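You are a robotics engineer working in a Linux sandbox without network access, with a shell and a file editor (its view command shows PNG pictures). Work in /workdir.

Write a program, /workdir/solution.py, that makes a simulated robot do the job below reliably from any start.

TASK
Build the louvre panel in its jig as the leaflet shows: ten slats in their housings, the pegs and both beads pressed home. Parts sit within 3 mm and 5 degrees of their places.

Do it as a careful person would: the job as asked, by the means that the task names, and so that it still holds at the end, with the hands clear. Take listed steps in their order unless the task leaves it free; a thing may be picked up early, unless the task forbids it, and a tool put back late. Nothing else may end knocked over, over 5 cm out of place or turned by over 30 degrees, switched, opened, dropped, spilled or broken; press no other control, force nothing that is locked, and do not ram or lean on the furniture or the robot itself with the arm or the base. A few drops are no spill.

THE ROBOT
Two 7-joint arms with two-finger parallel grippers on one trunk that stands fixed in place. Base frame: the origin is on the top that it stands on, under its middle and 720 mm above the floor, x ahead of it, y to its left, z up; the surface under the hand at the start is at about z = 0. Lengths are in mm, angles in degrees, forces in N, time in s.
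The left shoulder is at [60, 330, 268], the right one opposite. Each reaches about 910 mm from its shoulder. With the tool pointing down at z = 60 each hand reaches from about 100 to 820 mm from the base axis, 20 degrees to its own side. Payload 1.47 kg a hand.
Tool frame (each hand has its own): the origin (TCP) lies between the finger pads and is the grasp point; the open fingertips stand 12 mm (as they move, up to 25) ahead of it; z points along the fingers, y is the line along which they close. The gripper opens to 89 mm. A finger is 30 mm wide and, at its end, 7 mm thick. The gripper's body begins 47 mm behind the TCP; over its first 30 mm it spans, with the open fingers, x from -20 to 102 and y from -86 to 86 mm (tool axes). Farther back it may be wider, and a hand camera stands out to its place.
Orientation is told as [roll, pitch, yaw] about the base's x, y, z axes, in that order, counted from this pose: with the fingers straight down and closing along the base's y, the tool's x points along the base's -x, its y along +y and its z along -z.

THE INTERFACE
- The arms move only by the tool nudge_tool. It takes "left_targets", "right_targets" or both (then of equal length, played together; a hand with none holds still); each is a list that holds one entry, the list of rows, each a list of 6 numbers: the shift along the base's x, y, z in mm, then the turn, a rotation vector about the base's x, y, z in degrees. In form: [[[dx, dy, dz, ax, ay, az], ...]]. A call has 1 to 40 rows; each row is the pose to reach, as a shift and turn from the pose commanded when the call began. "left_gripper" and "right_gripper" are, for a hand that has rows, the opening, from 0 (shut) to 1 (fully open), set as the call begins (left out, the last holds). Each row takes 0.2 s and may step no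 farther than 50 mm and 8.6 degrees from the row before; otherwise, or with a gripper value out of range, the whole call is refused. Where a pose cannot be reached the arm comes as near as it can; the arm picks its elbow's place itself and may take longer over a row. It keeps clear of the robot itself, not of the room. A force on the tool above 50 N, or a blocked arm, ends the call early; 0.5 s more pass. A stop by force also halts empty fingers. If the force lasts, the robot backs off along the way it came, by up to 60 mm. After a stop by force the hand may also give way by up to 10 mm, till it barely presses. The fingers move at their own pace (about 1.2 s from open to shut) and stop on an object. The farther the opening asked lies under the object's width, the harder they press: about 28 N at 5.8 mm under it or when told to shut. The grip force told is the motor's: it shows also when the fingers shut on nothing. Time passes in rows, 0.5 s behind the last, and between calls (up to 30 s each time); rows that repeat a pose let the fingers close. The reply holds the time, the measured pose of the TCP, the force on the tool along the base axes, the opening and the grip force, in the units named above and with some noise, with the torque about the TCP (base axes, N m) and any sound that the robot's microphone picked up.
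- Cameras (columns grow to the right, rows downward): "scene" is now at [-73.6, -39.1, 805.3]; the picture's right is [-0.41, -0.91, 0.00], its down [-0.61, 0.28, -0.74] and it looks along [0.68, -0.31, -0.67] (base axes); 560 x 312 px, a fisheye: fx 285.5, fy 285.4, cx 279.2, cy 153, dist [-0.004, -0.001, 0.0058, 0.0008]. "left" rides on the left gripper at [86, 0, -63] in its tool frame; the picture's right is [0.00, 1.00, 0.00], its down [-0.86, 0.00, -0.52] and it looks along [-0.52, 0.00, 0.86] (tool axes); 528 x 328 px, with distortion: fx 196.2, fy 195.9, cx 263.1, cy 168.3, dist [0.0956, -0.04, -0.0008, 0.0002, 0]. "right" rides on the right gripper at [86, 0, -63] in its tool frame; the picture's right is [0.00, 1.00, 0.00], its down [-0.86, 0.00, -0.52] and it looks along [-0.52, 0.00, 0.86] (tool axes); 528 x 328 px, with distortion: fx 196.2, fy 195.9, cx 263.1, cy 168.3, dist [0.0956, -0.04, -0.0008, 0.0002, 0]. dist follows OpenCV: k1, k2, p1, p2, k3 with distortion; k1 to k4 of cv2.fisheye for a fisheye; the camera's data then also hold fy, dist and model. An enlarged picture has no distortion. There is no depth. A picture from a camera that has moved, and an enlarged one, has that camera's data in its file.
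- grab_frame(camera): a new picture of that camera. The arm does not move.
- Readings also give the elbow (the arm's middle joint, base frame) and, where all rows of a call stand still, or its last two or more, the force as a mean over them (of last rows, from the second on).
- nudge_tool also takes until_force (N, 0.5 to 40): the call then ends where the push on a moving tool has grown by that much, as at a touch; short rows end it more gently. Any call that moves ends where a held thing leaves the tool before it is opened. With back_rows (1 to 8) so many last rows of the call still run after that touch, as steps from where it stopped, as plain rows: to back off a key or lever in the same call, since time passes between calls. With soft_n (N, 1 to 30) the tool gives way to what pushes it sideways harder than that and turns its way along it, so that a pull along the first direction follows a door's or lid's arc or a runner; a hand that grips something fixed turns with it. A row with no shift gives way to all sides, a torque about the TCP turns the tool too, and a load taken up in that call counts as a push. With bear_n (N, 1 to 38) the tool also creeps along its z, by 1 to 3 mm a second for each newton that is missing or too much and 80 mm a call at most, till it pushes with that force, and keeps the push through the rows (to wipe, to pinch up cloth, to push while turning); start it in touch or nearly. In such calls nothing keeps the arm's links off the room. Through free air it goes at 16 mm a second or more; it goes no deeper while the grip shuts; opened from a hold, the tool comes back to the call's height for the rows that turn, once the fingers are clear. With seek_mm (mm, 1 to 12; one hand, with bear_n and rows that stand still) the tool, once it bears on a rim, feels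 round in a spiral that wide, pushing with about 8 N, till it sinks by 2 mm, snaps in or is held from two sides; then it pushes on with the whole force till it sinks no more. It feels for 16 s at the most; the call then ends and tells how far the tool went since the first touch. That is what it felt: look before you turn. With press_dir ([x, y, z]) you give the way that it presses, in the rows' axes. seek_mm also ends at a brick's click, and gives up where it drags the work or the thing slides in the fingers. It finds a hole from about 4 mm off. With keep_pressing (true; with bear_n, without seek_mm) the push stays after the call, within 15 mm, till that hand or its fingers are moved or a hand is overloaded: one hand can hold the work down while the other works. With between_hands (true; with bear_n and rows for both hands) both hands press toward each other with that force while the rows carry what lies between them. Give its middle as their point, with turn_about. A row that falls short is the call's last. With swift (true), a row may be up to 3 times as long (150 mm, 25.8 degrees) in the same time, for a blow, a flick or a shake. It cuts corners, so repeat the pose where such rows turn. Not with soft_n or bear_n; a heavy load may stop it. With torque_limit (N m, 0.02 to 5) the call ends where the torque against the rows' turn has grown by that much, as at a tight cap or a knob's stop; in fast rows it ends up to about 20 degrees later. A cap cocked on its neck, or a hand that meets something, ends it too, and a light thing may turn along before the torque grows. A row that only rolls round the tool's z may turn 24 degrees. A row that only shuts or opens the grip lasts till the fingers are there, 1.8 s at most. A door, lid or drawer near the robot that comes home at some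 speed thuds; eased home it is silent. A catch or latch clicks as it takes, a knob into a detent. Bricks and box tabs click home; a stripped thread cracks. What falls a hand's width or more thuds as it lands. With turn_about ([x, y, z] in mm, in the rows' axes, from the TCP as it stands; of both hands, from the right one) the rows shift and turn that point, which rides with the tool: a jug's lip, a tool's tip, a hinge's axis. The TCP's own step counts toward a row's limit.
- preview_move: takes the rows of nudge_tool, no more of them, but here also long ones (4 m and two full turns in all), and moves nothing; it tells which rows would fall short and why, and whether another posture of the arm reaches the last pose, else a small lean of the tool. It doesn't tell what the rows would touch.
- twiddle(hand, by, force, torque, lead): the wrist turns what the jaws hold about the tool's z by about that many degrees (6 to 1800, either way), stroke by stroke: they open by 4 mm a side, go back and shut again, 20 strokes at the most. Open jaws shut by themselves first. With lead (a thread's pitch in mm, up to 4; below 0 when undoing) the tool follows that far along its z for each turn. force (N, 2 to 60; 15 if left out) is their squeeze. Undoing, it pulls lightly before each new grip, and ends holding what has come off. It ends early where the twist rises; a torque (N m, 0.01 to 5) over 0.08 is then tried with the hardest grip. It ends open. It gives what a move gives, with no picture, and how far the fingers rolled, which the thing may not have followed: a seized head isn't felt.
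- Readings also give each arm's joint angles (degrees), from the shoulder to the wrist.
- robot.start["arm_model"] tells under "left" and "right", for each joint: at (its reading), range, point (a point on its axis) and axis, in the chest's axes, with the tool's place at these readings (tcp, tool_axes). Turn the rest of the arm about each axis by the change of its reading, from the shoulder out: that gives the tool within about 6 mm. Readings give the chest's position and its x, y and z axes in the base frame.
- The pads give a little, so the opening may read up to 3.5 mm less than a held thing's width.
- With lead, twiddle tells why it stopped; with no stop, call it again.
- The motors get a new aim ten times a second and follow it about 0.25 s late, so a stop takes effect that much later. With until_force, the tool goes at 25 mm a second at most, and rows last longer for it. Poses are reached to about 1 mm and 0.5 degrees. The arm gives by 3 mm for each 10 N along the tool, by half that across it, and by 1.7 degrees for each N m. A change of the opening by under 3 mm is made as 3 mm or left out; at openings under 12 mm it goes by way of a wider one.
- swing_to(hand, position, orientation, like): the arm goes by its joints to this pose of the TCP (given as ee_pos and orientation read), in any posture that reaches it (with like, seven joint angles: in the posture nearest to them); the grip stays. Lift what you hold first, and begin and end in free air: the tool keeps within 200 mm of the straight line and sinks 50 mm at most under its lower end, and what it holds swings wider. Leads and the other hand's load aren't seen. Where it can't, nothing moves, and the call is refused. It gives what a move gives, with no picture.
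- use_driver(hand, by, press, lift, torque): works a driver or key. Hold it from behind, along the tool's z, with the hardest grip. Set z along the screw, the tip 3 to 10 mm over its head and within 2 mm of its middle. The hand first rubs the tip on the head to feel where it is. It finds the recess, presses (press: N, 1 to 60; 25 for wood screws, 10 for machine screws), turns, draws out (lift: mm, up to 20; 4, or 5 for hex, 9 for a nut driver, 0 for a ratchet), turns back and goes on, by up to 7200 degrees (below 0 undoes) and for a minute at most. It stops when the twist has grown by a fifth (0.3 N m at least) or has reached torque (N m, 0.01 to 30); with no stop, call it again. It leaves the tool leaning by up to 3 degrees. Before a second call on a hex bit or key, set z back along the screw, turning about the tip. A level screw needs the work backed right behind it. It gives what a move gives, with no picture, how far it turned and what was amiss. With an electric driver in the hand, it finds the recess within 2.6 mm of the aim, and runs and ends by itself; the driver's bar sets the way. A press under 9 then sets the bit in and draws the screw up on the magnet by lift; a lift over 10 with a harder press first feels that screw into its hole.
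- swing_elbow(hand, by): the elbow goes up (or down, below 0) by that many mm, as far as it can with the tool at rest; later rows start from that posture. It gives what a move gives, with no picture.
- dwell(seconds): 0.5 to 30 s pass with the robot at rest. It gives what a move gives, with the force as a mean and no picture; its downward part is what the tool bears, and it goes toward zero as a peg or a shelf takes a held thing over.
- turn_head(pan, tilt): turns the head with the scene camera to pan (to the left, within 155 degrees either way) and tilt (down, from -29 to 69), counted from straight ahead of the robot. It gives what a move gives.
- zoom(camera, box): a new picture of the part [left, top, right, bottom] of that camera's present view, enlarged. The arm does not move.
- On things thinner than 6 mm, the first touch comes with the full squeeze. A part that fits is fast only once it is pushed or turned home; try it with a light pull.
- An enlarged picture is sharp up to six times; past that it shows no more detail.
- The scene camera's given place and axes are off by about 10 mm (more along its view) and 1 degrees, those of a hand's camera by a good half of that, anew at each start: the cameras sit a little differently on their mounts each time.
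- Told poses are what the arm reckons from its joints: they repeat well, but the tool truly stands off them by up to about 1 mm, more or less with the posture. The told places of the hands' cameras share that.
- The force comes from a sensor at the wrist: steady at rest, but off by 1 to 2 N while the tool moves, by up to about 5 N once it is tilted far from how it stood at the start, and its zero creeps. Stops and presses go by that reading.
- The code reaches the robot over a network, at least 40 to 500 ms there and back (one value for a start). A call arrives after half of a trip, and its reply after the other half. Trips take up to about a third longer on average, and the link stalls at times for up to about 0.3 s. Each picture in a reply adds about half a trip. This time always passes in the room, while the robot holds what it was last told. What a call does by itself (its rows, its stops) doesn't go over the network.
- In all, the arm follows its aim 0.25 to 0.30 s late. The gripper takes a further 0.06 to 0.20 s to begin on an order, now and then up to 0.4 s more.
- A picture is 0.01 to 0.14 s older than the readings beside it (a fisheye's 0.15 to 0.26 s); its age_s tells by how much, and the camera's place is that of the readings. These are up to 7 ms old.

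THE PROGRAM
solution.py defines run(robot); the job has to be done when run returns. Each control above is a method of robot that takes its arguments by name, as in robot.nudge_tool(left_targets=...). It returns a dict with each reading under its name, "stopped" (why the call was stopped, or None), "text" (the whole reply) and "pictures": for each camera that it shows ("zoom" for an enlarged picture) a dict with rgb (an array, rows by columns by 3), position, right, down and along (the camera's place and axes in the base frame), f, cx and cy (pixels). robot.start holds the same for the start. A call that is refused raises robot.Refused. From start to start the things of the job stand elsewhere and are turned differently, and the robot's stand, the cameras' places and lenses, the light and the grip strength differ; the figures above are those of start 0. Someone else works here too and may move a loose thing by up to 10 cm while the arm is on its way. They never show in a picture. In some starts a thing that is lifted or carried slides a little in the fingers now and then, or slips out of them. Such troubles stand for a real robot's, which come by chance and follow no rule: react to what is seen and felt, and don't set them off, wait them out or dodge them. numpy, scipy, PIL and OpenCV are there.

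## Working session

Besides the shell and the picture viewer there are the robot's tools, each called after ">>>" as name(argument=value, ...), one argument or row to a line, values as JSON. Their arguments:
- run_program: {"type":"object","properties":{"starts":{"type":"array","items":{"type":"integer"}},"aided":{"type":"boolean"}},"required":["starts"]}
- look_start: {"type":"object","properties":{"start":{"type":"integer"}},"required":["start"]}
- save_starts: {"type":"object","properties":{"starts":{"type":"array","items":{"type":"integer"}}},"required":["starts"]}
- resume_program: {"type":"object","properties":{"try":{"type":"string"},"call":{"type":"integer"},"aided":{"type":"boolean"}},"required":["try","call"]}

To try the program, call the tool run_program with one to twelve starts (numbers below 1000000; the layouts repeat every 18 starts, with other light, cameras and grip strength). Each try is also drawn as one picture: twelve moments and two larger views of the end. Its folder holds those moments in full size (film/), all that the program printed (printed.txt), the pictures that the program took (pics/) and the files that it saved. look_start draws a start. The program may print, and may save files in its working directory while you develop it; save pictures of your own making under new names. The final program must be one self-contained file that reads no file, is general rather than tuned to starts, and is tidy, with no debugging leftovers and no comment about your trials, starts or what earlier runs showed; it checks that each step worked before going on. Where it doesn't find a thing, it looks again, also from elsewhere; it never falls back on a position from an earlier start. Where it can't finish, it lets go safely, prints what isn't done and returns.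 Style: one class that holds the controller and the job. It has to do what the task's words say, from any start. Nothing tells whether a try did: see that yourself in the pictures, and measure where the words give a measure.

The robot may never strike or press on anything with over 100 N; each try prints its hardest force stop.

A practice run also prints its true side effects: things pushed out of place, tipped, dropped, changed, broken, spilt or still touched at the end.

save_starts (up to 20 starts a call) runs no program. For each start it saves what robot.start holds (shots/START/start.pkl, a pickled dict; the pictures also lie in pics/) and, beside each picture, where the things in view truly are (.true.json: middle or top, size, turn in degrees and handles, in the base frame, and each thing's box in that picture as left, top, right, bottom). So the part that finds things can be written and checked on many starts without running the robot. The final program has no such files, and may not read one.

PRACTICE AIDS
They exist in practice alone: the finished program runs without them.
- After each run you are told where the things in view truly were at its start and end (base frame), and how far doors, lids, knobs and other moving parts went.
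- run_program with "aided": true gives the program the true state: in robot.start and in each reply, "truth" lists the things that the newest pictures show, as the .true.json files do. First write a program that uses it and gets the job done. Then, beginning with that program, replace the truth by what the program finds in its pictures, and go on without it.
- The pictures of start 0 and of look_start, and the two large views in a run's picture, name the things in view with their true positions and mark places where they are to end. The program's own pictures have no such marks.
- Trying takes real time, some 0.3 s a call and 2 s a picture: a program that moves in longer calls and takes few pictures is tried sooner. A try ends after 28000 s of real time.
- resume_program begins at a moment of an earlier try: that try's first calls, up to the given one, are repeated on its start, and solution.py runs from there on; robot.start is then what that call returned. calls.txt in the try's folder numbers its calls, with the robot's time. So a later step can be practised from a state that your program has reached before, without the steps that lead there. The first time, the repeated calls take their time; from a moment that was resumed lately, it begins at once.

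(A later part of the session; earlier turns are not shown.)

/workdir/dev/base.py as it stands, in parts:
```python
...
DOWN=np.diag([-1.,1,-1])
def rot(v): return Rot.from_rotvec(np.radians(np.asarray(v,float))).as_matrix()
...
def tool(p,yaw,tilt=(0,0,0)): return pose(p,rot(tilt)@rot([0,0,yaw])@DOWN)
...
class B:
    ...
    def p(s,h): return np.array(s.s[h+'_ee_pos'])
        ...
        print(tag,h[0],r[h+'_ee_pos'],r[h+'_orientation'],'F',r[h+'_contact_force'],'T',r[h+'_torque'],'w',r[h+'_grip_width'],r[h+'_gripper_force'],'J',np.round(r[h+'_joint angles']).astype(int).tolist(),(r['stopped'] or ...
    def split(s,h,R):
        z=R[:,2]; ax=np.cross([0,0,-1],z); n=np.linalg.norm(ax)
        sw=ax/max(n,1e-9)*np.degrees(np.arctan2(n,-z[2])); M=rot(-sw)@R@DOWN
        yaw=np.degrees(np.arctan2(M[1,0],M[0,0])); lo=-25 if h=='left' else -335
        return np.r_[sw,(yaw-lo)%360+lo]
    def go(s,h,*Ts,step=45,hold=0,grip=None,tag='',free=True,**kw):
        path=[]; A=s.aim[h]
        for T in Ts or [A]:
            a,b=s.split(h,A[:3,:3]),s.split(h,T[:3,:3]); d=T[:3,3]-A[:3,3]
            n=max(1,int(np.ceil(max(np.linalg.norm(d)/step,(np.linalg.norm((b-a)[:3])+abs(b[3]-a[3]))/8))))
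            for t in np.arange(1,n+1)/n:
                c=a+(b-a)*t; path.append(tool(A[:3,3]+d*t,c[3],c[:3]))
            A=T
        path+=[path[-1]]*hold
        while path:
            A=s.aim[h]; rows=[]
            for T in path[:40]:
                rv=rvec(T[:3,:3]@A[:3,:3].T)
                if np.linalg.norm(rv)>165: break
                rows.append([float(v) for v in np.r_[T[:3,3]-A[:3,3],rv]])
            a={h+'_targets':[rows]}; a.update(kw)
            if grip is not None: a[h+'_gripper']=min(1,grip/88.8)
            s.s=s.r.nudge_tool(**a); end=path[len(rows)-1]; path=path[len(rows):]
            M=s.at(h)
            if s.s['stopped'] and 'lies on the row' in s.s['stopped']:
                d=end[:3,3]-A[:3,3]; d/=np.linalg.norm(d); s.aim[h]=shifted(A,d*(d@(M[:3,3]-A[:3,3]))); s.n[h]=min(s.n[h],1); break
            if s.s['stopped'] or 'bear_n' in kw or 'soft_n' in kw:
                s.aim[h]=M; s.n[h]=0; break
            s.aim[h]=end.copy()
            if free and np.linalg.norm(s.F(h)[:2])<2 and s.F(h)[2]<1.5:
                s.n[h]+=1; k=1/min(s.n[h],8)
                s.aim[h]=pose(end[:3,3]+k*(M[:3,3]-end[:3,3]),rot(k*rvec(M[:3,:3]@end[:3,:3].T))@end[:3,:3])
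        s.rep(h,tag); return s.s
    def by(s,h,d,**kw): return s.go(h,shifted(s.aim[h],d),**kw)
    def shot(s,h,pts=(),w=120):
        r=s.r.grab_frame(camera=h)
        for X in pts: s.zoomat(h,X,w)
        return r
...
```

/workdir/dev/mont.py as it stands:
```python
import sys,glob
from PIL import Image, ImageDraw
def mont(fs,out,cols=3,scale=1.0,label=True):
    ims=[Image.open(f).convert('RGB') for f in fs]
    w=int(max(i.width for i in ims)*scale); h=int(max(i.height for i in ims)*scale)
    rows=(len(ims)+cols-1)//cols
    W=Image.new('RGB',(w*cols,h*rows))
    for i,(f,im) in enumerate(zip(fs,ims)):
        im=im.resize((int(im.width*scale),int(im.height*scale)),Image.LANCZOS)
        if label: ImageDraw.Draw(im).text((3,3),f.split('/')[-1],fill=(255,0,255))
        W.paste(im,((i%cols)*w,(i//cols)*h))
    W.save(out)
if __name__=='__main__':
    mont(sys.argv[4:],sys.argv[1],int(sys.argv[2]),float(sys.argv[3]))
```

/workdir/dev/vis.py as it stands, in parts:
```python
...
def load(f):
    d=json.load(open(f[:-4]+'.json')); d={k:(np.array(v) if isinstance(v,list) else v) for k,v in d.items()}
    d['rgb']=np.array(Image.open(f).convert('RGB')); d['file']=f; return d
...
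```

View /tmp/m.png

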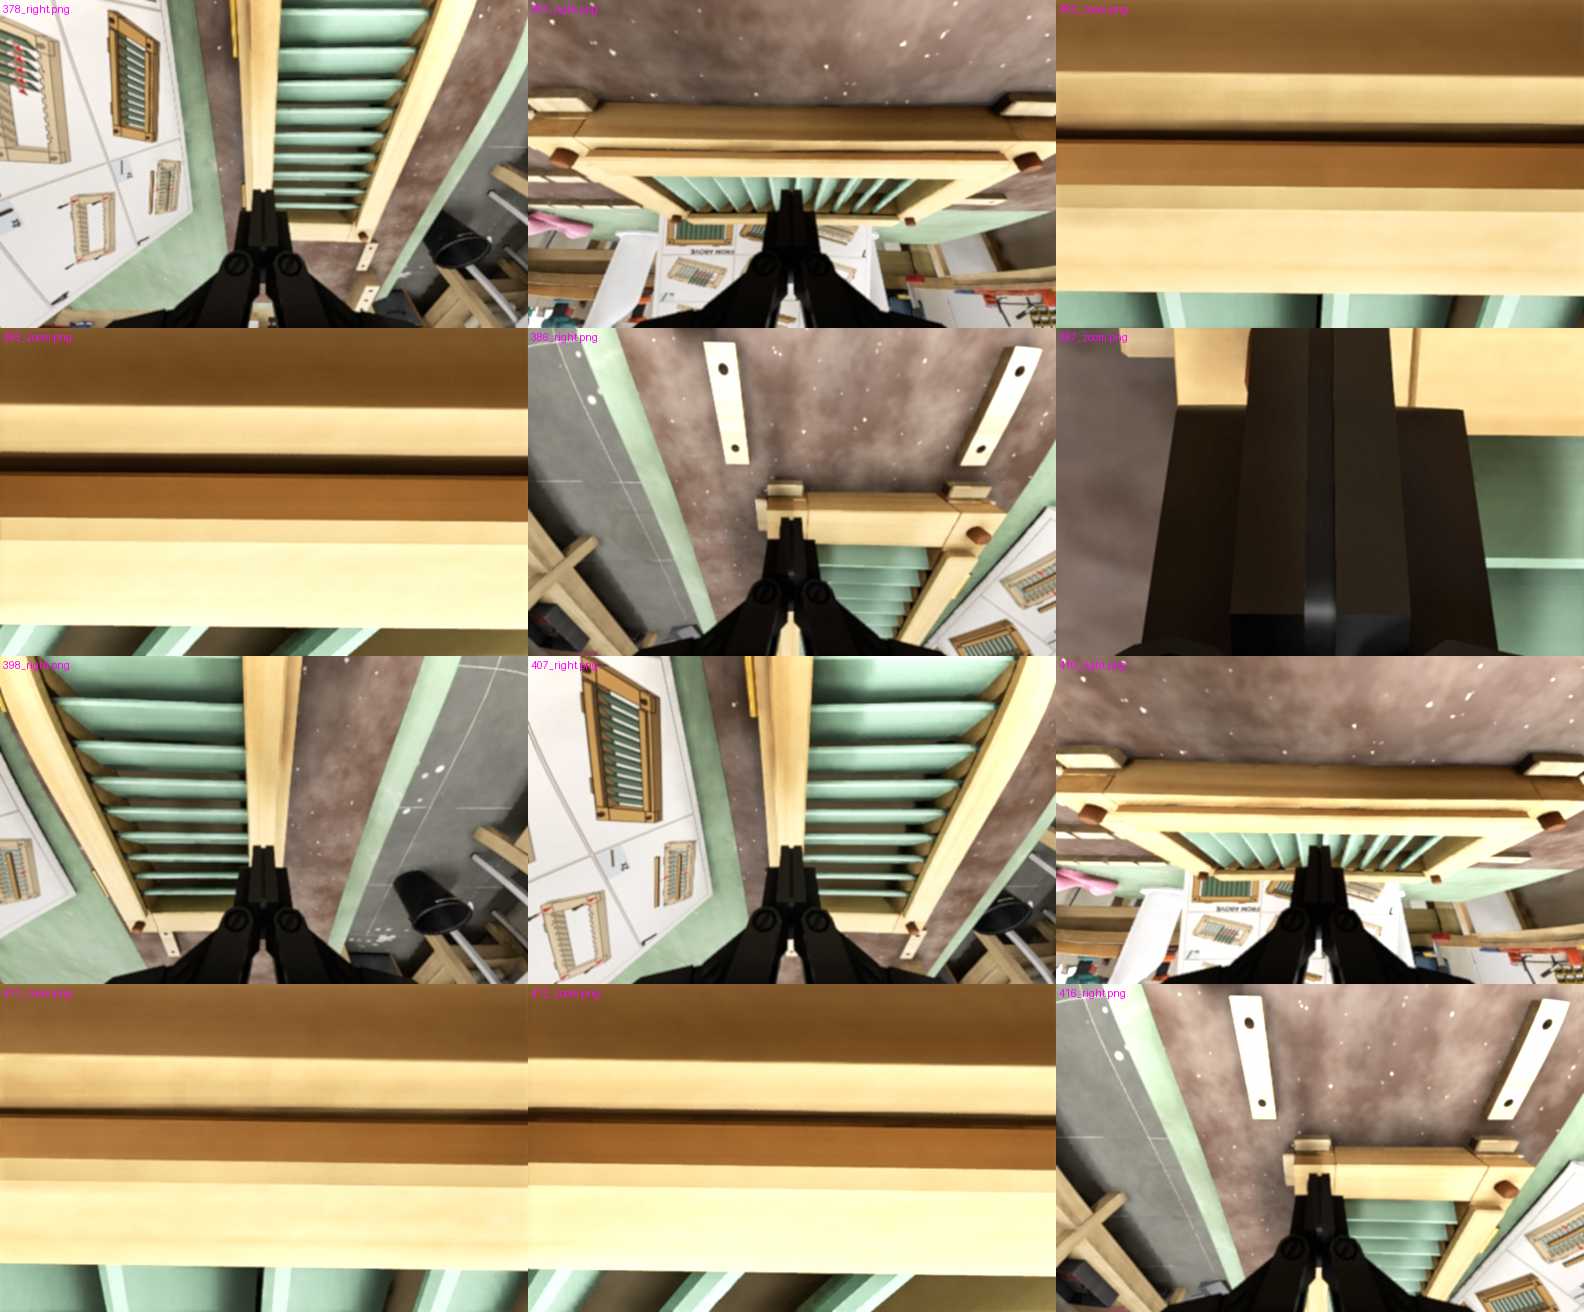

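```bash
cd /workdir && python3 dev/mont.py /tmp/m.png 4 0.75 $(for i in $(seq 0 17); do echo shots/$i/pics/000_scene.png; done); python3 - <<'EOF'
import json,glob
for i in range(18):
    seen={}
    for f in glob.glob(f'shots/{i}/pics/*.true.json'):
        for t in json.load(open(f))['things']:
            seen[(t['name'],tuple(t['centre']))]=t
    print(i,[(t['name'].split()[-1],[int(v) for v in t['centre']],int(t['yaw']),t['tilt']) for k,t in sorted(seen.items()) if 'slat' not in t['name'] and 'peg' not in t['name']], 'slats',len([1 for k in seen if 'slat' in k[0]]),{k[1][0] for k in seen if 'slat' in k[0]},'pegs',{k[1][0] for k in seen if 'peg' in k[0]})
EOF
```

```text
0 [('stile', [720, -91, 18], 87, 90), ('bead', [522, -417, 26], -180, 0), ('rail', [455, -498, 32], -91, 0), ('rail', [467, -552, 32], 90, 0)] slats 10 {437.0, 607.0} pegs {637.0}
1 [('stile', [660, -127, 32], 90, 0), ('bead', [522, -417, 26], -180, 0), ('rail', [442, -576, 32], 109, 0), ('rail', [467, -480, 32], 90, 0)] slats 10 {437.0, 607.0} pegs {637.0}
2 [('stile', [660, -127, 32], 90, 0), ('bead', [522, -417, 26], -180, 0), ('rail', [392, -573, 32], -104, 0), ('rail', [467, -480, 32], 90, 0)] slats 10 {437.0, 607.0} pegs {637.0}
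3 [('stile', [660, -127, 32], 90, 0), ('bead', [522, -417, 26], -180, 0), ('rail', [388, -481, 32], 92, 0), ('rail', [431, -583, 32], -74, 0)] slats 10 {437.0, 607.0} pegs {637.0}
4 [('stile', [660, -227, 32], 90, 0), ('bead', [522, -517, 26], -180, 0), ('rail', [377, -668, 32], -71, 0), ('rail', [467, -580, 32], 90, 0)] slats 10 {437.0, 607.0} pegs {637.0}
5 [('stile', [660, -127, 32], 90, 0), ('bead', [522, -417, 26], -180, 0), ('rail', [467, -480, 32], 90, 0), ('rail', [489, -602, 27], 106, 20)] slats 10 {437.0, 607.0} pegs {637.0}
6 [('stile', [660, -127, 32], 90, 0), ('bead', [522, -417, 26], -180, 0), ('rail', [389, -555, 32], -97, 0), ('rail', [467, -480, 32], 90, 0)] slats 10 {437.0, 607.0} pegs {637.0}
7 [('stile', [660, -127, 32], 90, 0), ('bead', [522, -417, 26], -180, 0), ('rail', [395, -562, 32], -86, 0), ('rail', [467, -480, 32], 90, 0)] slats 10 {437.0, 607.0} pegs {637.0}
8 [('stile', [660, -127, 32], 90, 0), ('bead', [437, -417, 26], 175, 1), ('rail', [416, -563, 32], -83, 0), ('rail', [467, -480, 32], 90, 0)] slats 10 {437.0, 607.0} pegs {637.0}
9 [('stile', [660, -127, 32], 90, 0), ('bead', [522, -417, 26], -180, 0), ('rail', [445, -559, 32], 92, 0), ('rail', [467, -480, 32], 90, 0)] slats 10 {437.0, 607.0} pegs {637.0}
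10 [('stile', [610, 123, 32], 90, 0), ('bead', [472, -167, 26], 180, 0), ('rail', [417, -230, 32], 90, 0), ('rail', [458, -361, 24], 86, 28)] slats 10 {387.0, 557.0} pegs {587.0}
11 [('stile', [660, -127, 32], 90, 0), ('bead', [522, -417, 26], -180, 0), ('rail', [454, -614, 23], -85, 26), ('rail', [467, -480, 32], 90, 0)] slats 10 {437.0, 607.0} pegs {637.0}
12 [('stile', [680, -103, 32], -81, 0), ('bead', [522, -417, 26], -180, 0), ('rail', [467, -552, 32], 90, 0), ('rail', [467, -480, 32], 90, 0)] slats 10 {437.0, 607.0} pegs {637.0}
13 [('stile', [660, -127, 32], 90, 0), ('bead', [522, -417, 26], -180, 0), ('rail', [426, -580, 32], 69, 0), ('rail', [467, -480, 32], 90, 0)] slats 10 {437.0, 607.0} pegs {637.0}
14 [('stile', [660, -177, 32], 90, 0), ('bead', [522, -467, 26], -180, 0), ('rail', [446, -535, 32], 81, 0), ('rail', [467, -602, 32], 90, 0)] slats 10 {437.0, 607.0} pegs {637.0}
15 [('stile', [648, -112, 32], -87, 0), ('bead', [522, -417, 26], -180, 0), ('rail', [409, -575, 32], 94, 0), ('rail', [467, -480, 32], 90, 0)] slats 10 {437.0, 607.0} pegs {637.0}
16 [('stile', [660, -127, 32], 90, 0), ('bead', [522, -417, 26], -180, 0), ('rail', [420, -633, 20], 104, 90), ('rail', [467, -480, 32], 90, 0)] slats 10 {437.0, 607.0} pegs {637.0}
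17 [('stile', [660, -227, 32], 90, 0), ('bead', [522, -517, 26], -180, 0), ('rail', [458, -675, 32], -112, 0), ('rail', [467, -580, 32], 90, 0)] slats 10 {437.0, 607.0} pegs {637.0}
```

View /tmp/m.png

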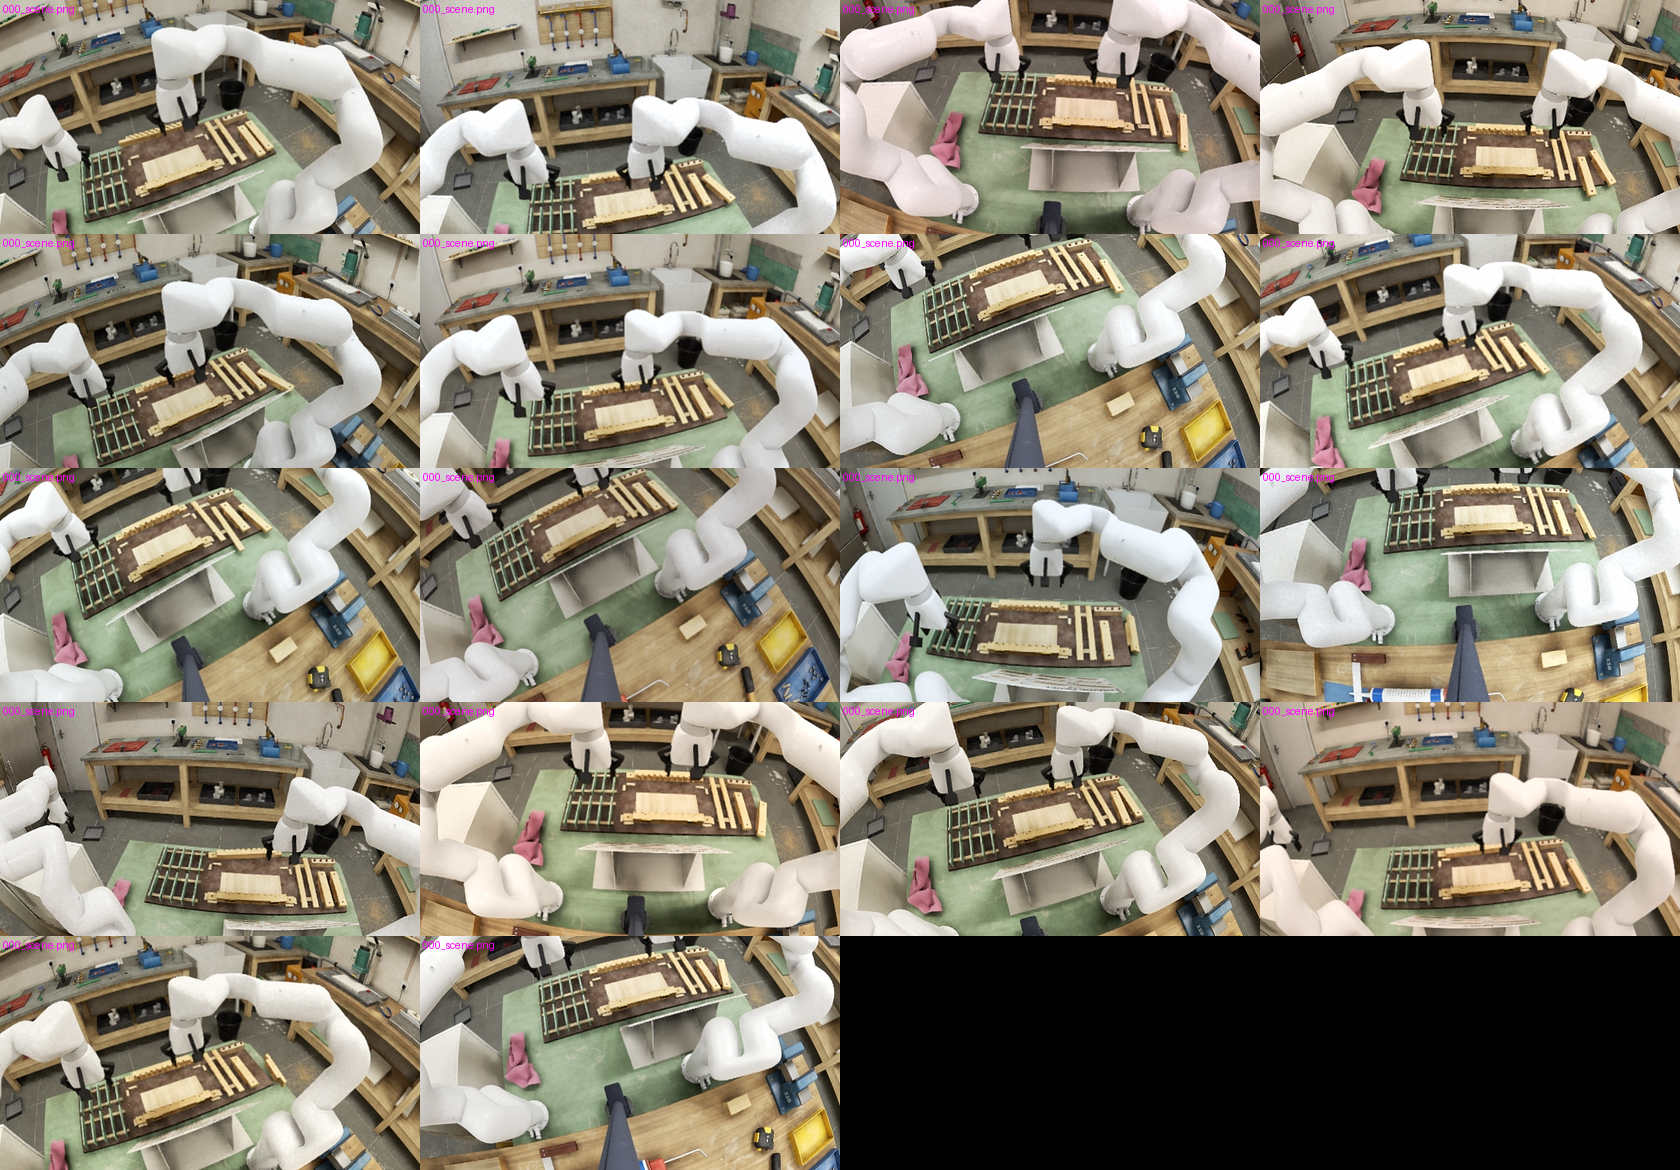

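```bash
cd /workdir && python3 - <<'EOF'
s=open('dev/base.py').read()
old=s[s.index("    def split(s,h,R):"):s.index("    def go(")]
new='''    def split(s,h,T):
        R=T[:3,:3]; z=R[:,2]; ax=np.cross([0,0,-1],z); n=np.linalg.norm(ax)
        sw=ax/max(n,1e-9)*np.degrees(np.arctan2(n,-z[2])); M=rot(-sw)@R@DOWN
        yaw=np.degrees(np.arctan2(M[1,0],M[0,0])); W=T[:3,3]-150*z
        az=np.degrees(np.arctan2(W[1]-(330 if h=='left' else -330),W[0]-60))
        return np.r_[sw,(yaw-az)%360+az]
'''
s=s.replace(old,new).replace("a,b=s.split(h,A[:3,:3]),s.split(h,T[:3,:3])","a,b=s.split(h,A),s.split(h,T)")
open('dev/base.py','w').write(s)
EOF
cat > dev/aided1.py <<'EOF'
def run(robot):
    b=B(robot); seen={}
    print([ (h,robot.start[h+'_ee_pos'],robot.start[h+'_joint angles']) for h in('left','right')])
    def look(h):
        r=b.shot(h); return r['truth']
    def things(t,n): return [x for x in t if n in x['name']]
    def near(t,n,p):
        c=things(t,n)
        return min(c,key=lambda x:np.linalg.norm(np.array(x['centre'])[:2]-p[:2])) if c else None
    def short(x): return x and (x['name'],x['centre'],x['yaw'],x['tilt'])
    park={'left':tool([350,480,300],180),'right':tool([350,-480,300],180)}
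    b.go('left',park['left'],grip=88.8)
    allt=[]
    for y in(-600,-400,-200,0):
        b.go('right',tool([470,y,300],180,[0,-25,0]),grip=88.8); allt+=look('right')
    sl=things(allt,'slat'); pg=things(allt,'peg')
    F=np.array([np.median([t['centre'][0] for t in pg])-140,max(t['centre'][1] for t in pg)+332,0.]); print('F',F)
    def calib(h):
        for yaw,d,z in((180,[0,0],190),(90,[-30,-40],150),(270,[-30,40],150),(180,[-60,-100],130),(180,[-60,100],130)):
            b.go(h,tool(F+[d[0],d[1],z],yaw)); look(h)
        yaw=40 if h=='left' else 320
        b.go(h,tool(F+[0,0,190],yaw)); look(h)
        b.go(h,tool(F+[0,0,190],180))
    calib('right')
    b.go('right',park['right'])
    for y in(400,200,0):
        b.go('left',tool([470,y,300],180,[0,-25,0])); look('left')
    calib('left')
    b.go('left',park['left'])
    def lost(r,tag):
        if r['stopped'] and 'left the tool' in r['stopped']:
            print('!!LOST',tag,r['stopped']); t=look(h); b.by(h,[0,0,120]); print('!!',[short(x) for x in look(h)]); return True
    def natural(h,p,yaw):
        az=np.degrees(np.arctan2(p[1]-(330 if h=='left' else -330),p[0]-60))
        return yaw if abs((yaw-az)%360-180)<=90 else yaw+180
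    def pick(h,name,guess,zoff,open_,lift=50):
        b.go(h,tool([guess[0],guess[1],170],180),grip=open_)
        t=near(look(h),name,np.array(guess,float)); print('PICK',short(t))
        if t is None or t['tilt']>5: return None
        for k in range(2):
            c=np.array(t['centre'],float); yaw=180 if name=='peg' else natural(h,c,t['yaw']-(0 if name=='bead' else 90) if name!='stile' else t['yaw'])
            b.go(h,tool(c+[0,0,zoff+45],yaw)); t2=near(look(h),name,c)
            if t2 is None or t2['centre']==t['centre']: break
            print('!!MOVED',short(t),short(t2)); t=t2
            if t['tilt']>5: return None
        b.go(h,tool(c+[0,0,zoff],yaw),step=15)
        r=b.go(h,grip=0,tag='grip',free=False)
        if r[h+'_grip_width']<3: print('!!MISSED'); b.by(h,[0,0,80],grip=open_); return None
        e=b.p(h)-c
        if lost(b.by(h,[0,0,lift],step=15,tag='lift'),name): return None
        return t,yaw,e
    def inhand(h,name,want):
        t=near(look(h),name,np.array(want,float))
        if t:
            d=np.array(t['centre'])-want
            print('!!SLID' if np.abs(d).max()>1.9 else 'inhand',name,d,t['yaw'],t['tilt'])
            return d
        return np.zeros(3)
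    h='right'
    g=pick(h,'stile',F+[163,0,0],22,60,45)
    if g:
        yaw=g[1]+(90-g[0]['yaw']); C=F+[82,0,32]
        if not lost(b.go(h,tool(C+[0,0,22+45],yaw)),'stile') and not lost(b.go(h,tool(C+[0,0,22+20],yaw),step=15),'stile'):
            d=inhand(h,'stile',C+[0,0,20]); b.by(h,[-d[0],-d[1],0])
            b.by(h,[0,0,-25],step=2,until_force=6,tag='place'); b.go(h,grip=50,free=False); b.by(h,[0,0,80])
    else: return
    for guess,sy in(([-30,-353],1),([-50,-440],-1)):
        g=pick(h,'rail',F+np.r_[guess,0],22,56,50)
        if not g: return
        C=F+[0,170*sy,32]
        if lost(b.go(h,tool(C+[0,0,22+50],180)),'rail') or lost(b.go(h,tool(C+[0,0,22+38],180),step=15),'rail'): return
        d=inhand(h,'rail',C+[0,0,38]); b.by(h,[-d[0],-d[1],0])
        b.by(h,[0,0,-42],step=2,until_force=6,tag='place'); b.go(h,grip=50,free=False); b.by(h,[0,0,80])
    for i,(sx,sy) in enumerate(((1,1),(-1,1),(1,-1),(-1,-1))):
        g=pick(h,'peg',F+[140,-332-36*i,0],35.5,26,45)
        if not g: continue
        C=F+[82*sx,170*sy,39]
        if lost(b.go(h,tool(C+[0,0,35.5+45],180)),'peg') or lost(b.go(h,tool(C+[0,0,35.5+35],180),step=15),'peg'): continue
        d=inhand(h,'peg',C+[0,0,35])
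        b.by(h,[0,0,-24],step=2,until_force=5,tag='touch')
        b.go(h,hold=10,bear_n=10,seek_mm=3,tag='seek')
        b.go(h,grip=26,free=False); b.by(h,[0,0,60]); b.go(h)
        b.go(h,tool(C+[0,0,85],180),grip=0);b.go(h,tool(C+[0,0,65],180))
        b.by(h,[0,0,-25],step=2,until_force=3,tag='touch')
        b.go(h,hold=20,bear_n=35,soft_n=2,tag='press')
        b.by(h,[0,0,70]); b.go(h)
    b.go(h,tool(F+[0,-200,200],180)); b.go(h,park[h]); h='left'
    u=np.array([0,1,1])/2**.5
    for n in range(10):
        k=9-n; off=34.1
        g=pick(h,'slat',F+[110 if n>4 else -60,245+47*(n%5),0],off,20,50)
        if not g: continue
        C=F+[g[2][0],-126+28*k,33]; TL=[-45,0,0]
        if lost(b.go(h,tool(C+u*(off+75),180,TL)),'slat') or lost(b.go(h,tool(C+u*(off+48),180,TL),step=10),'slat'): continue
        d=inhand(h,'slat',F+[0,-126+28*k,33]+u*48)
        b.go(h,tool(C+u*(off+(26 if n==0 else 15)),180,TL),step=2,until_force=5,tag='in')
        b.go(h,grip=11,tag='open',free=False)
        b.by(h,u*45,step=10)
        print('seated',short(near(look(h),'slat',C)))
        b.by(h,[0,30,50])
    b.go(h,park[h]); h='right'
    for y,x in((-236,77),(-290,-77)):
        g=pick(h,'bead',F+[25,y,0],26.1,42,60)
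        if not g: continue
        C=F+[x,0,50]
        if lost(b.go(h,tool(C+[0,0,26+36],-90)),'bead') or lost(b.go(h,tool(C+[0,0,26+14],-90),step=15),'bead'): continue
        d=inhand(h,'bead',C+[0,0,14])
        b.by(h,[0,0,-18],step=2,until_force=5,tag='touch')
        b.go(h,grip=42,tag='open',free=False); b.by(h,[0,0,50])
        b.go(h,tool(C+[0,0,50],-90),grip=0); b.by(h,[0,0,-28],step=2,until_force=3,tag='touch')
        b.go(h,hold=20,bear_n=36,soft_n=2,tag='press'); b.by(h,[0,0,70]); b.go(h)
    b.go(h,tool(F+[0,0,250],180)); print([short(x) for x in look(h)])
EOF
cat dev/base.py dev/aided1.py > solution.py
```

```text
(no output)
```

>>> run_program(
  starts=[1,2,3,4,6,7,8,9,12,13,14,15],
  aided=true,
)

```text
start 1: the program ran to its end; ended at 446 s after 300 calls; force stops 0; side effects: none; picture: runs/015_start1/film.png
truly, at the start (base frame, mm): closing stile middle [660.0, -127.0, 32.0], turned 90.0 degrees; louvre rail middle [442.0, -576.0, 32.0], turned 109.0 degrees; louvre rail middle [467.0, -480.0, 32.0], turned 90.0 degrees; louvre slat middle [607.0, 118.0, 33.0], turned 90.0 degrees; louvre slat middle [607.0, 165.0, 33.0], turned 90.0 degrees; louvre slat middle [607.0, 212.0, 33.0], turned 90.0 degrees; louvre slat middle [607.0, 259.0, 33.0], turned 90.0 degrees; louvre slat middle [607.0, 306.0, 33.0], turned 90.0 degrees; louvre slat middle [437.0, 118.0, 33.0], turned 90.0 degrees; louvre slat middle [437.0, 165.0, 33.0], turned 90.0 degrees; louvre slat middle [437.0, 212.0, 33.0], turned 90.0 degrees; louvre slat middle [437.0, 259.0, 33.0], turned 90.0 degrees; louvre slat middle [437.0, 306.0, 33.0], turned 90.0 degrees; cover bead middle [522.0, -417.0, 26.0], turned -180.0 degrees; oak peg middle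 [637.0, -567.0, 39.0], turned 90.0 degrees; oak peg middle [637.0, -531.0, 39.0], turned 90.0 degrees
truly, at the end (base frame, mm): closing stile middle [584.0, -218.0, 44.0], turned 88.0 degrees; louvre rail middle [503.0, -35.0, 42.0], turned 98.0 degrees; louvre rail middle [482.0, -391.0, 54.0], turned 85.0 degrees; louvre slat middle [492.0, -211.0, 42.0], turned 114.0 degrees; louvre slat middle [499.0, -248.0, 49.0], turned 82.0 degrees; louvre slat middle [493.0, -288.0, 47.0], turned 87.0 degrees; louvre slat middle [498.0, -313.0, 47.0], turned 84.0 degrees; louvre slat middle [501.0, -295.0, 51.0], turned 81.0 degrees; louvre slat middle [505.0, -85.0, 39.0], turned -13.0 degrees; louvre slat middle [494.0, -93.0, 57.0], turned -7.0 degrees; louvre slat middle [501.0, -154.0, 43.0], turned 72.0 degrees; louvre slat middle [502.0, -141.0, 60.0], turned 78.0 degrees; louvre slat middle [497.0, -191.0, 37.0], turned 180.0 degrees; cover bead middle [521.0, -416.0, 26.0], turned -180.0 degrees; oak peg middle [544.0, -380.0, 21.0], turned -74.0 degrees; oak peg middle [632.0, -18.0, 21.0], turned 102.0 degrees
42, -11]  
 r [523.8, -419.6, 57.7] [0.0, 0.6, 179.6] F [0.8, -2.7, 6.3] T [0.01, -0.05, -0.06] w 47.4 3.1 J [-7, 16, -4, 128, 2, 35, -12]  
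grip r [522.9, -420.9, 57.2] [0.1, 0.2, 179.5] F [-0.5, -2.4, 1.3] T [-0.01, -0.01, 0.0] w 33.3 15.6 J [-7, 16, -4, 128, 2, 36, -12] row 1 (right hand): the held thing left the tool; the comman 
lift r [522.4, -419.0, 94.5] [-0.1, 0.2, 179.7] F [-0.6, -0.1, -0.4] T [0.03, -0.08, 0.0] w 32.9 10.3 J [-7, 11, -4, 127, 1, 42, -12] row 3 (right hand): the held thing left the tool; the comman 
!!LOST bead stopped in row 3 (right hand): the held thing left the tool; the commanded pose is now the measured one
 r [522.4, -418.0, 213.4] [0.0, 0.2, 179.6] F [-0.1, -0.1, -0.2] T [0.0, -0.01, 0.0] w 32.6 8.5 J [-7, 1, -4, 118, 0, 60, -10]  
!! [('closing stile', [584.0, -218.0, 44.0], 88.0, 4), ('louvre rail', [503.0, -35.0, 42.0], 98.0, 5), ('louvre rail', [482.0, -391.0, 54.0], 85.0, 1), ('louvre slat', [492.0, -211.0, 42.0], 114.0, 72), ('louvre slat', [499.0, -248.0, 49.0], 82.0, 47), ('louvre slat', [493.0, -288.0, 47.0], 87.0, 50), ('louvre slat', [498.0, -313.0, 47.0], 84.0, 50), ('louvre slat', [501.0, -295.0, 51.0], 81.0, 63), ('louvre slat', [505.0, -85.0, 39.0], -13.0, 93), ('louvre slat', [494.0, -93.0, 57.0], -7.0, 90), ('louvre slat', [501.0, -154.0, 43.0], 72.0, 47), ('louvre slat', [502.0, -141.0, 60.0], 78.0, 83), ('louvre slat', [497.0, -191.0, 37.0], 180.0, 92), ('cover bead', [521.0, -416.0, 26.0], -180.0, 0), ('oak peg', [544.0, -380.0, 21.0], -74.0, 85), ('cover bead', [523.0, -363.0, 26.0], -180.0, 0)]
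 r [496.7, -199.9, 250.6] [0.0, -0.1, -179.9] F [-0.1, -0.1, 0.1] T [0.01, -0.01, 0.0] w 32.6 9.0 J [6, -3, 10, 117, 1, 66, 16]  
[('closing stile', [584.0, -218.0, 44.0], 88.0, 4), ('louvre rail', [503.0, -35.0, 42.0], 98.0, 5), ('louvre rail', [482.0, -391.0, 54.0], 85.0, 1), ('louvre slat', [492.0, -211.0, 42.0], 114.0, 72), ('louvre slat', [499.0, -248.0, 49.0], 82.0, 47), ('louvre slat', [493.0, -288.0, 47.0], 87.0, 50), ('louvre slat', [498.0, -313.0, 47.0], 84.0, 50), ('louvre slat', [501.0, -295.0, 51.0], 81.0, 63), ('louvre slat', [505.0, -85.0, 39.0], -13.0, 93), ('louvre slat', [494.0, -93.0, 57.0], -7.0, 90), ('louvre slat', [501.0, -154.0, 43.0], 72.0, 47), ('louvre slat', [502.0, -141.0, 60.0], 78.0, 83), ('louvre slat', [497.0, -191.0, 37.0], 180.0, 92), ('cover bead', [521.0, -416.0, 26.0], -180.0, 0), ('oak peg', [544.0, -380.0, 21.0], -74.0, 85), ('oak peg', [632.0, -18.0, 21.0], 102.0, 85)]

start 2: the program ran to its end; ended at 446 s after 259 calls; force stops 2, the hardest at 50 N; side effects: none; picture: runs/015_start2/film.png
truly, at the start (base frame, mm): closing stile middle [660.0, -127.0, 32.0], turned 90.0 degrees; louvre rail middle [392.0, -573.0, 32.0], turned -104.0 degrees; louvre rail middle [467.0, -480.0, 32.0], turned 90.0 degrees; louvre slat middle [607.0, 118.0, 33.0], turned 90.0 degrees; louvre slat middle [607.0, 165.0, 33.0], turned 90.0 degrees; louvre slat middle [607.0, 212.0, 33.0], turned 90.0 degrees; louvre slat middle [607.0, 259.0, 33.0], turned 90.0 degrees; louvre slat middle [607.0, 306.0, 33.0], turned 90.0 degrees; louvre slat middle [437.0, 118.0, 33.0], turned 90.0 degrees; louvre slat middle [437.0, 165.0, 33.0], turned 90.0 degrees; louvre slat middle [437.0, 212.0, 33.0], turned 90.0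 degrees; louvre slat middle [437.0, 259.0, 33.0], turned 90.0 degrees; louvre slat middle [437.0, 306.0, 33.0], turned 90.0 degrees; cover bead middle [522.0, -417.0, 26.0], turned -180.0 degrees; oak peg middle [637.0, -567.0, 39.0], turned 90.0 degrees; oak peg middle [637.0, -531.0, 39.0], turned 90.0 degrees
truly, at the end (base frame, mm): closing stile middle [625.0, -147.0, 43.0], turned 93.0 degrees; louvre rail middle [474.0, -358.0, 46.0], turned -92.0 degrees; louvre rail middle [512.0, -304.0, 47.0], turned 93.0 degrees; louvre slat middle [501.0, -181.0, 40.0], turned 135.0 degrees; louvre slat middle [500.0, -209.0, 40.0], turned 136.0 degrees; louvre slat middle [499.0, -233.0, 41.0], turned 133.0 degrees; louvre slat middle [497.0, -271.0, 27.0], turned -180.0 degrees; louvre slat middle [502.0, -270.0, 33.0], turned 180.0 degrees; louvre slat middle [438.0, 143.0, 33.0], turned 90.0 degrees; louvre slat middle [502.0, -122.0, 36.0], turned -180.0 degrees; louvre slat middle [501.0, -155.0, 40.0], turned 138.0 degrees; louvre slat middle [437.0, 282.0, 33.0], turned 90.0 degrees; louvre slat middle [437.0, 331.0, 33.0], turned 90.0 degrees; cover bead middle [528.0, -392.0, 26.0], turned -180.0 degrees; oak peg middle [589.0, -328.0, 41.0], turned -169.0 degrees; oak peg middle [449.0, 73.0, 21.0], turned -1.0 degrees
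 127, 2, 42, -10]  
 r [526.2, -397.5, 54.5] [-0.1, 0.2, 179.8] F [-0.2, -4.5, 4.6] T [0.08, 0.1, 0.04] w 41.9 0.1 J [-1, 16, -7, 128, 4, 36, -11]  
grip r [527.4, -396.5, 59.1] [0.0, 0.1, 179.8] F [-0.1, 1.2, 1.9] T [-0.09, 0.13, 0.0] w 0.0 21.8 J [-1, 16, -7, 128, 3, 36, -10] row 1 (right hand): the force on the tool passed its limit a ['stops so far: 1, the hardest at 50 N']
!!MISSED
 r [527.5, -397.6, 138.7] [0.0, 0.2, 179.8] F [0.3, 0.7, 0.0] T [-0.09, 0.05, -0.01] w 38.9 0.1 J [-1, 7, -8, 124, 1, 49, -9]  ['stops so far: 1, the hardest at 50 N']
 r [521.5, -488.8, 170.2] [-0.1, 0.1, 179.9] F [0.1, 0.6, -0.1] T [-0.09, 0.02, -0.01] w 41.9 0.1 J [-7, 7, -12, 118, 2, 55, -20]  ['stops so far: 1, the hardest at 50 N']
PICK ('cover bead', [528.0, -392.0, 26.0], -180.0, 0)
 r [528.2, -391.9, 97.2] [0.1, 0.1, 179.7] F [0.5, 1.0, -0.2] T [-0.13, 0.07, -0.01] w 41.9 0.1 J [0, 11, -7, 126, 2, 42, -9]  ['stops so far: 1, the hardest at 50 N']
 r [530.4, -393.0, 55.9] [-0.3, 0.2, -179.7] F [1.9, 0.2, 3.9] T [-0.06, 0.08, -0.01] w 44.5 0.4 J [-1, 17, -6, 127, 4, 36, -11]  ['stops so far: 1, the hardest at 50 N']
grip r [528.9, -395.0, 59.1] [0.0, 0.0, -179.7] F [-0.6, 2.0, 1.9] T [-0.06, 0.01, 0.01] w 0.0 13.7 J [-1, 16, -7, 127, 3, 37, -11] row 1 (right hand): the force on the tool passed its limit a ['stops so far: 2, the hardest at 50 N']
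!!MISSED
 r [528.8, -396.7, 139.2] [0.0, 0.4, -179.9] F [0.1, 0.6, -0.4] T [-0.07, 0.03, 0.0] w 41.9 0.0 J [-1, 7, -8, 124, 1, 48, -9]  ['stops so far: 2, the hardest at 50 N']
 r [497.3, -198.2, 249.9] [0.1, 0.0, -180.0] F [0.1, 0.5, -0.4] T [-0.05, 0.02, 0.0] w 41.9 0.0 J [12, -3, 5, 117, 0, 66, 17]  ['stops so far: 2, the hardest at 50 N']
[('closing stile', [625.0, -147.0, 43.0], 93.0, 3), ('louvre rail', [474.0, -358.0, 46.0], -92.0, 63), ('louvre rail', [512.0, -304.0, 47.0], 93.0, 16), ('louvre slat', [501.0, -181.0, 40.0], 135.0, 78), ('louvre slat', [500.0, -209.0, 40.0], 136.0, 78), ('louvre slat', [499.0, -233.0, 41.0], 133.0, 77), ('louvre slat', [497.0, -271.0, 27.0], -180.0, 90), ('louvre slat', [502.0, -270.0, 33.0], 180.0, 90), ('louvre slat', [438.0, 143.0, 33.0], 90.0, 8), ('louvre slat', [502.0, -122.0, 36.0], -180.0, 89), ('louvre slat', [501.0, -155.0, 40.0], 138.0, 79), ('louvre slat', [437.0, 282.0, 33.0], 90.0, 0), ('louvre slat', [437.0, 331.0, 33.0], 90.0, 8), ('cover bead', [528.0, -392.0, 26.0], -180.0, 0), ('oak peg', [589.0, -328.0, 41.0], -169.0, 93), ('oak peg', [449.0, 73.0, 21.0], -1.0, 85)]

start 3: the program ran to its end; ended at 551 s after 305 calls; force stops 2, the hardest at 50 N; side effects: none; picture: runs/015_start3/film.png
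truly, at the start (base frame, mm): closing stile middle [660.0, -127.0, 32.0], turned 90.0 degrees; louvre rail middle [431.0, -583.0, 32.0], turned -74.0 degrees; louvre rail middle [388.0, -481.0, 32.0], turned 92.0 degrees; louvre slat middle [607.0, 118.0, 33.0], turned 90.0 degrees; louvre slat middle [607.0, 165.0, 33.0], turned 90.0 degrees; louvre slat middle [607.0, 212.0, 33.0], turned 90.0 degrees; louvre slat middle [607.0, 259.0, 33.0], turned 90.0 degrees; louvre slat middle [607.0, 306.0, 33.0], turned 90.0 degrees; louvre slat middle [437.0, 118.0, 33.0], turned 90.0 degrees; louvre slat middle [437.0, 165.0, 33.0], turned 90.0 degrees; louvre slat middle [437.0, 212.0, 33.0], turned 90.0 degrees; louvre slat middle [437.0, 259.0, 33.0], turned 90.0 degrees; louvre slat middle [437.0, 306.0, 33.0], turned 90.0 degrees; cover bead middle [522.0, -417.0, 26.0], turned -180.0 degrees; oak peg middle [637.0, -567.0, 39.0], turned 90.0 degrees; oak peg middle [637.0, -531.0, 39.0], turned 90.0 degrees
truly, at the end (base frame, mm): closing stile middle [661.0, -167.0, 32.0], turned 111.0 degrees; louvre rail middle [524.0, -38.0, 41.0], turned -69.0 degrees; louvre rail middle [473.0, -329.0, 45.0], turned 91.0 degrees; louvre slat middle [497.0, -183.0, 43.0], turned 180.0 degrees; louvre slat middle [502.0, -226.0, 40.0], turned 157.0 degrees; louvre slat middle [496.0, -254.0, 41.0], turned 114.0 degrees; louvre slat middle [496.0, -285.0, 34.0], turned 111.0 degrees; louvre slat middle [493.0, -307.0, 36.0], turned 100.0 degrees; louvre slat middle [509.0, -102.0, 22.0], turned -103.0 degrees; louvre slat middle [505.0, -140.0, 28.0], turned -171.0 degrees; louvre slat middle [505.0, -177.0, 22.0], turned 90.0 degrees; louvre slat middle [500.0, -202.0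, 30.0], turned 147.0 degrees; cover bead middle [584.0, -191.0, 30.0], turned -88.0 degrees; oak peg middle [523.0, -397.0, 21.0], turned -3.0 degrees; oak peg middle [600.0, -8.0, 43.0], turned 116.0 degrees; cover bead middle [523.0, -362.0, 26.0], turned -180.0 degrees
far: 1, the hardest at 50 N']
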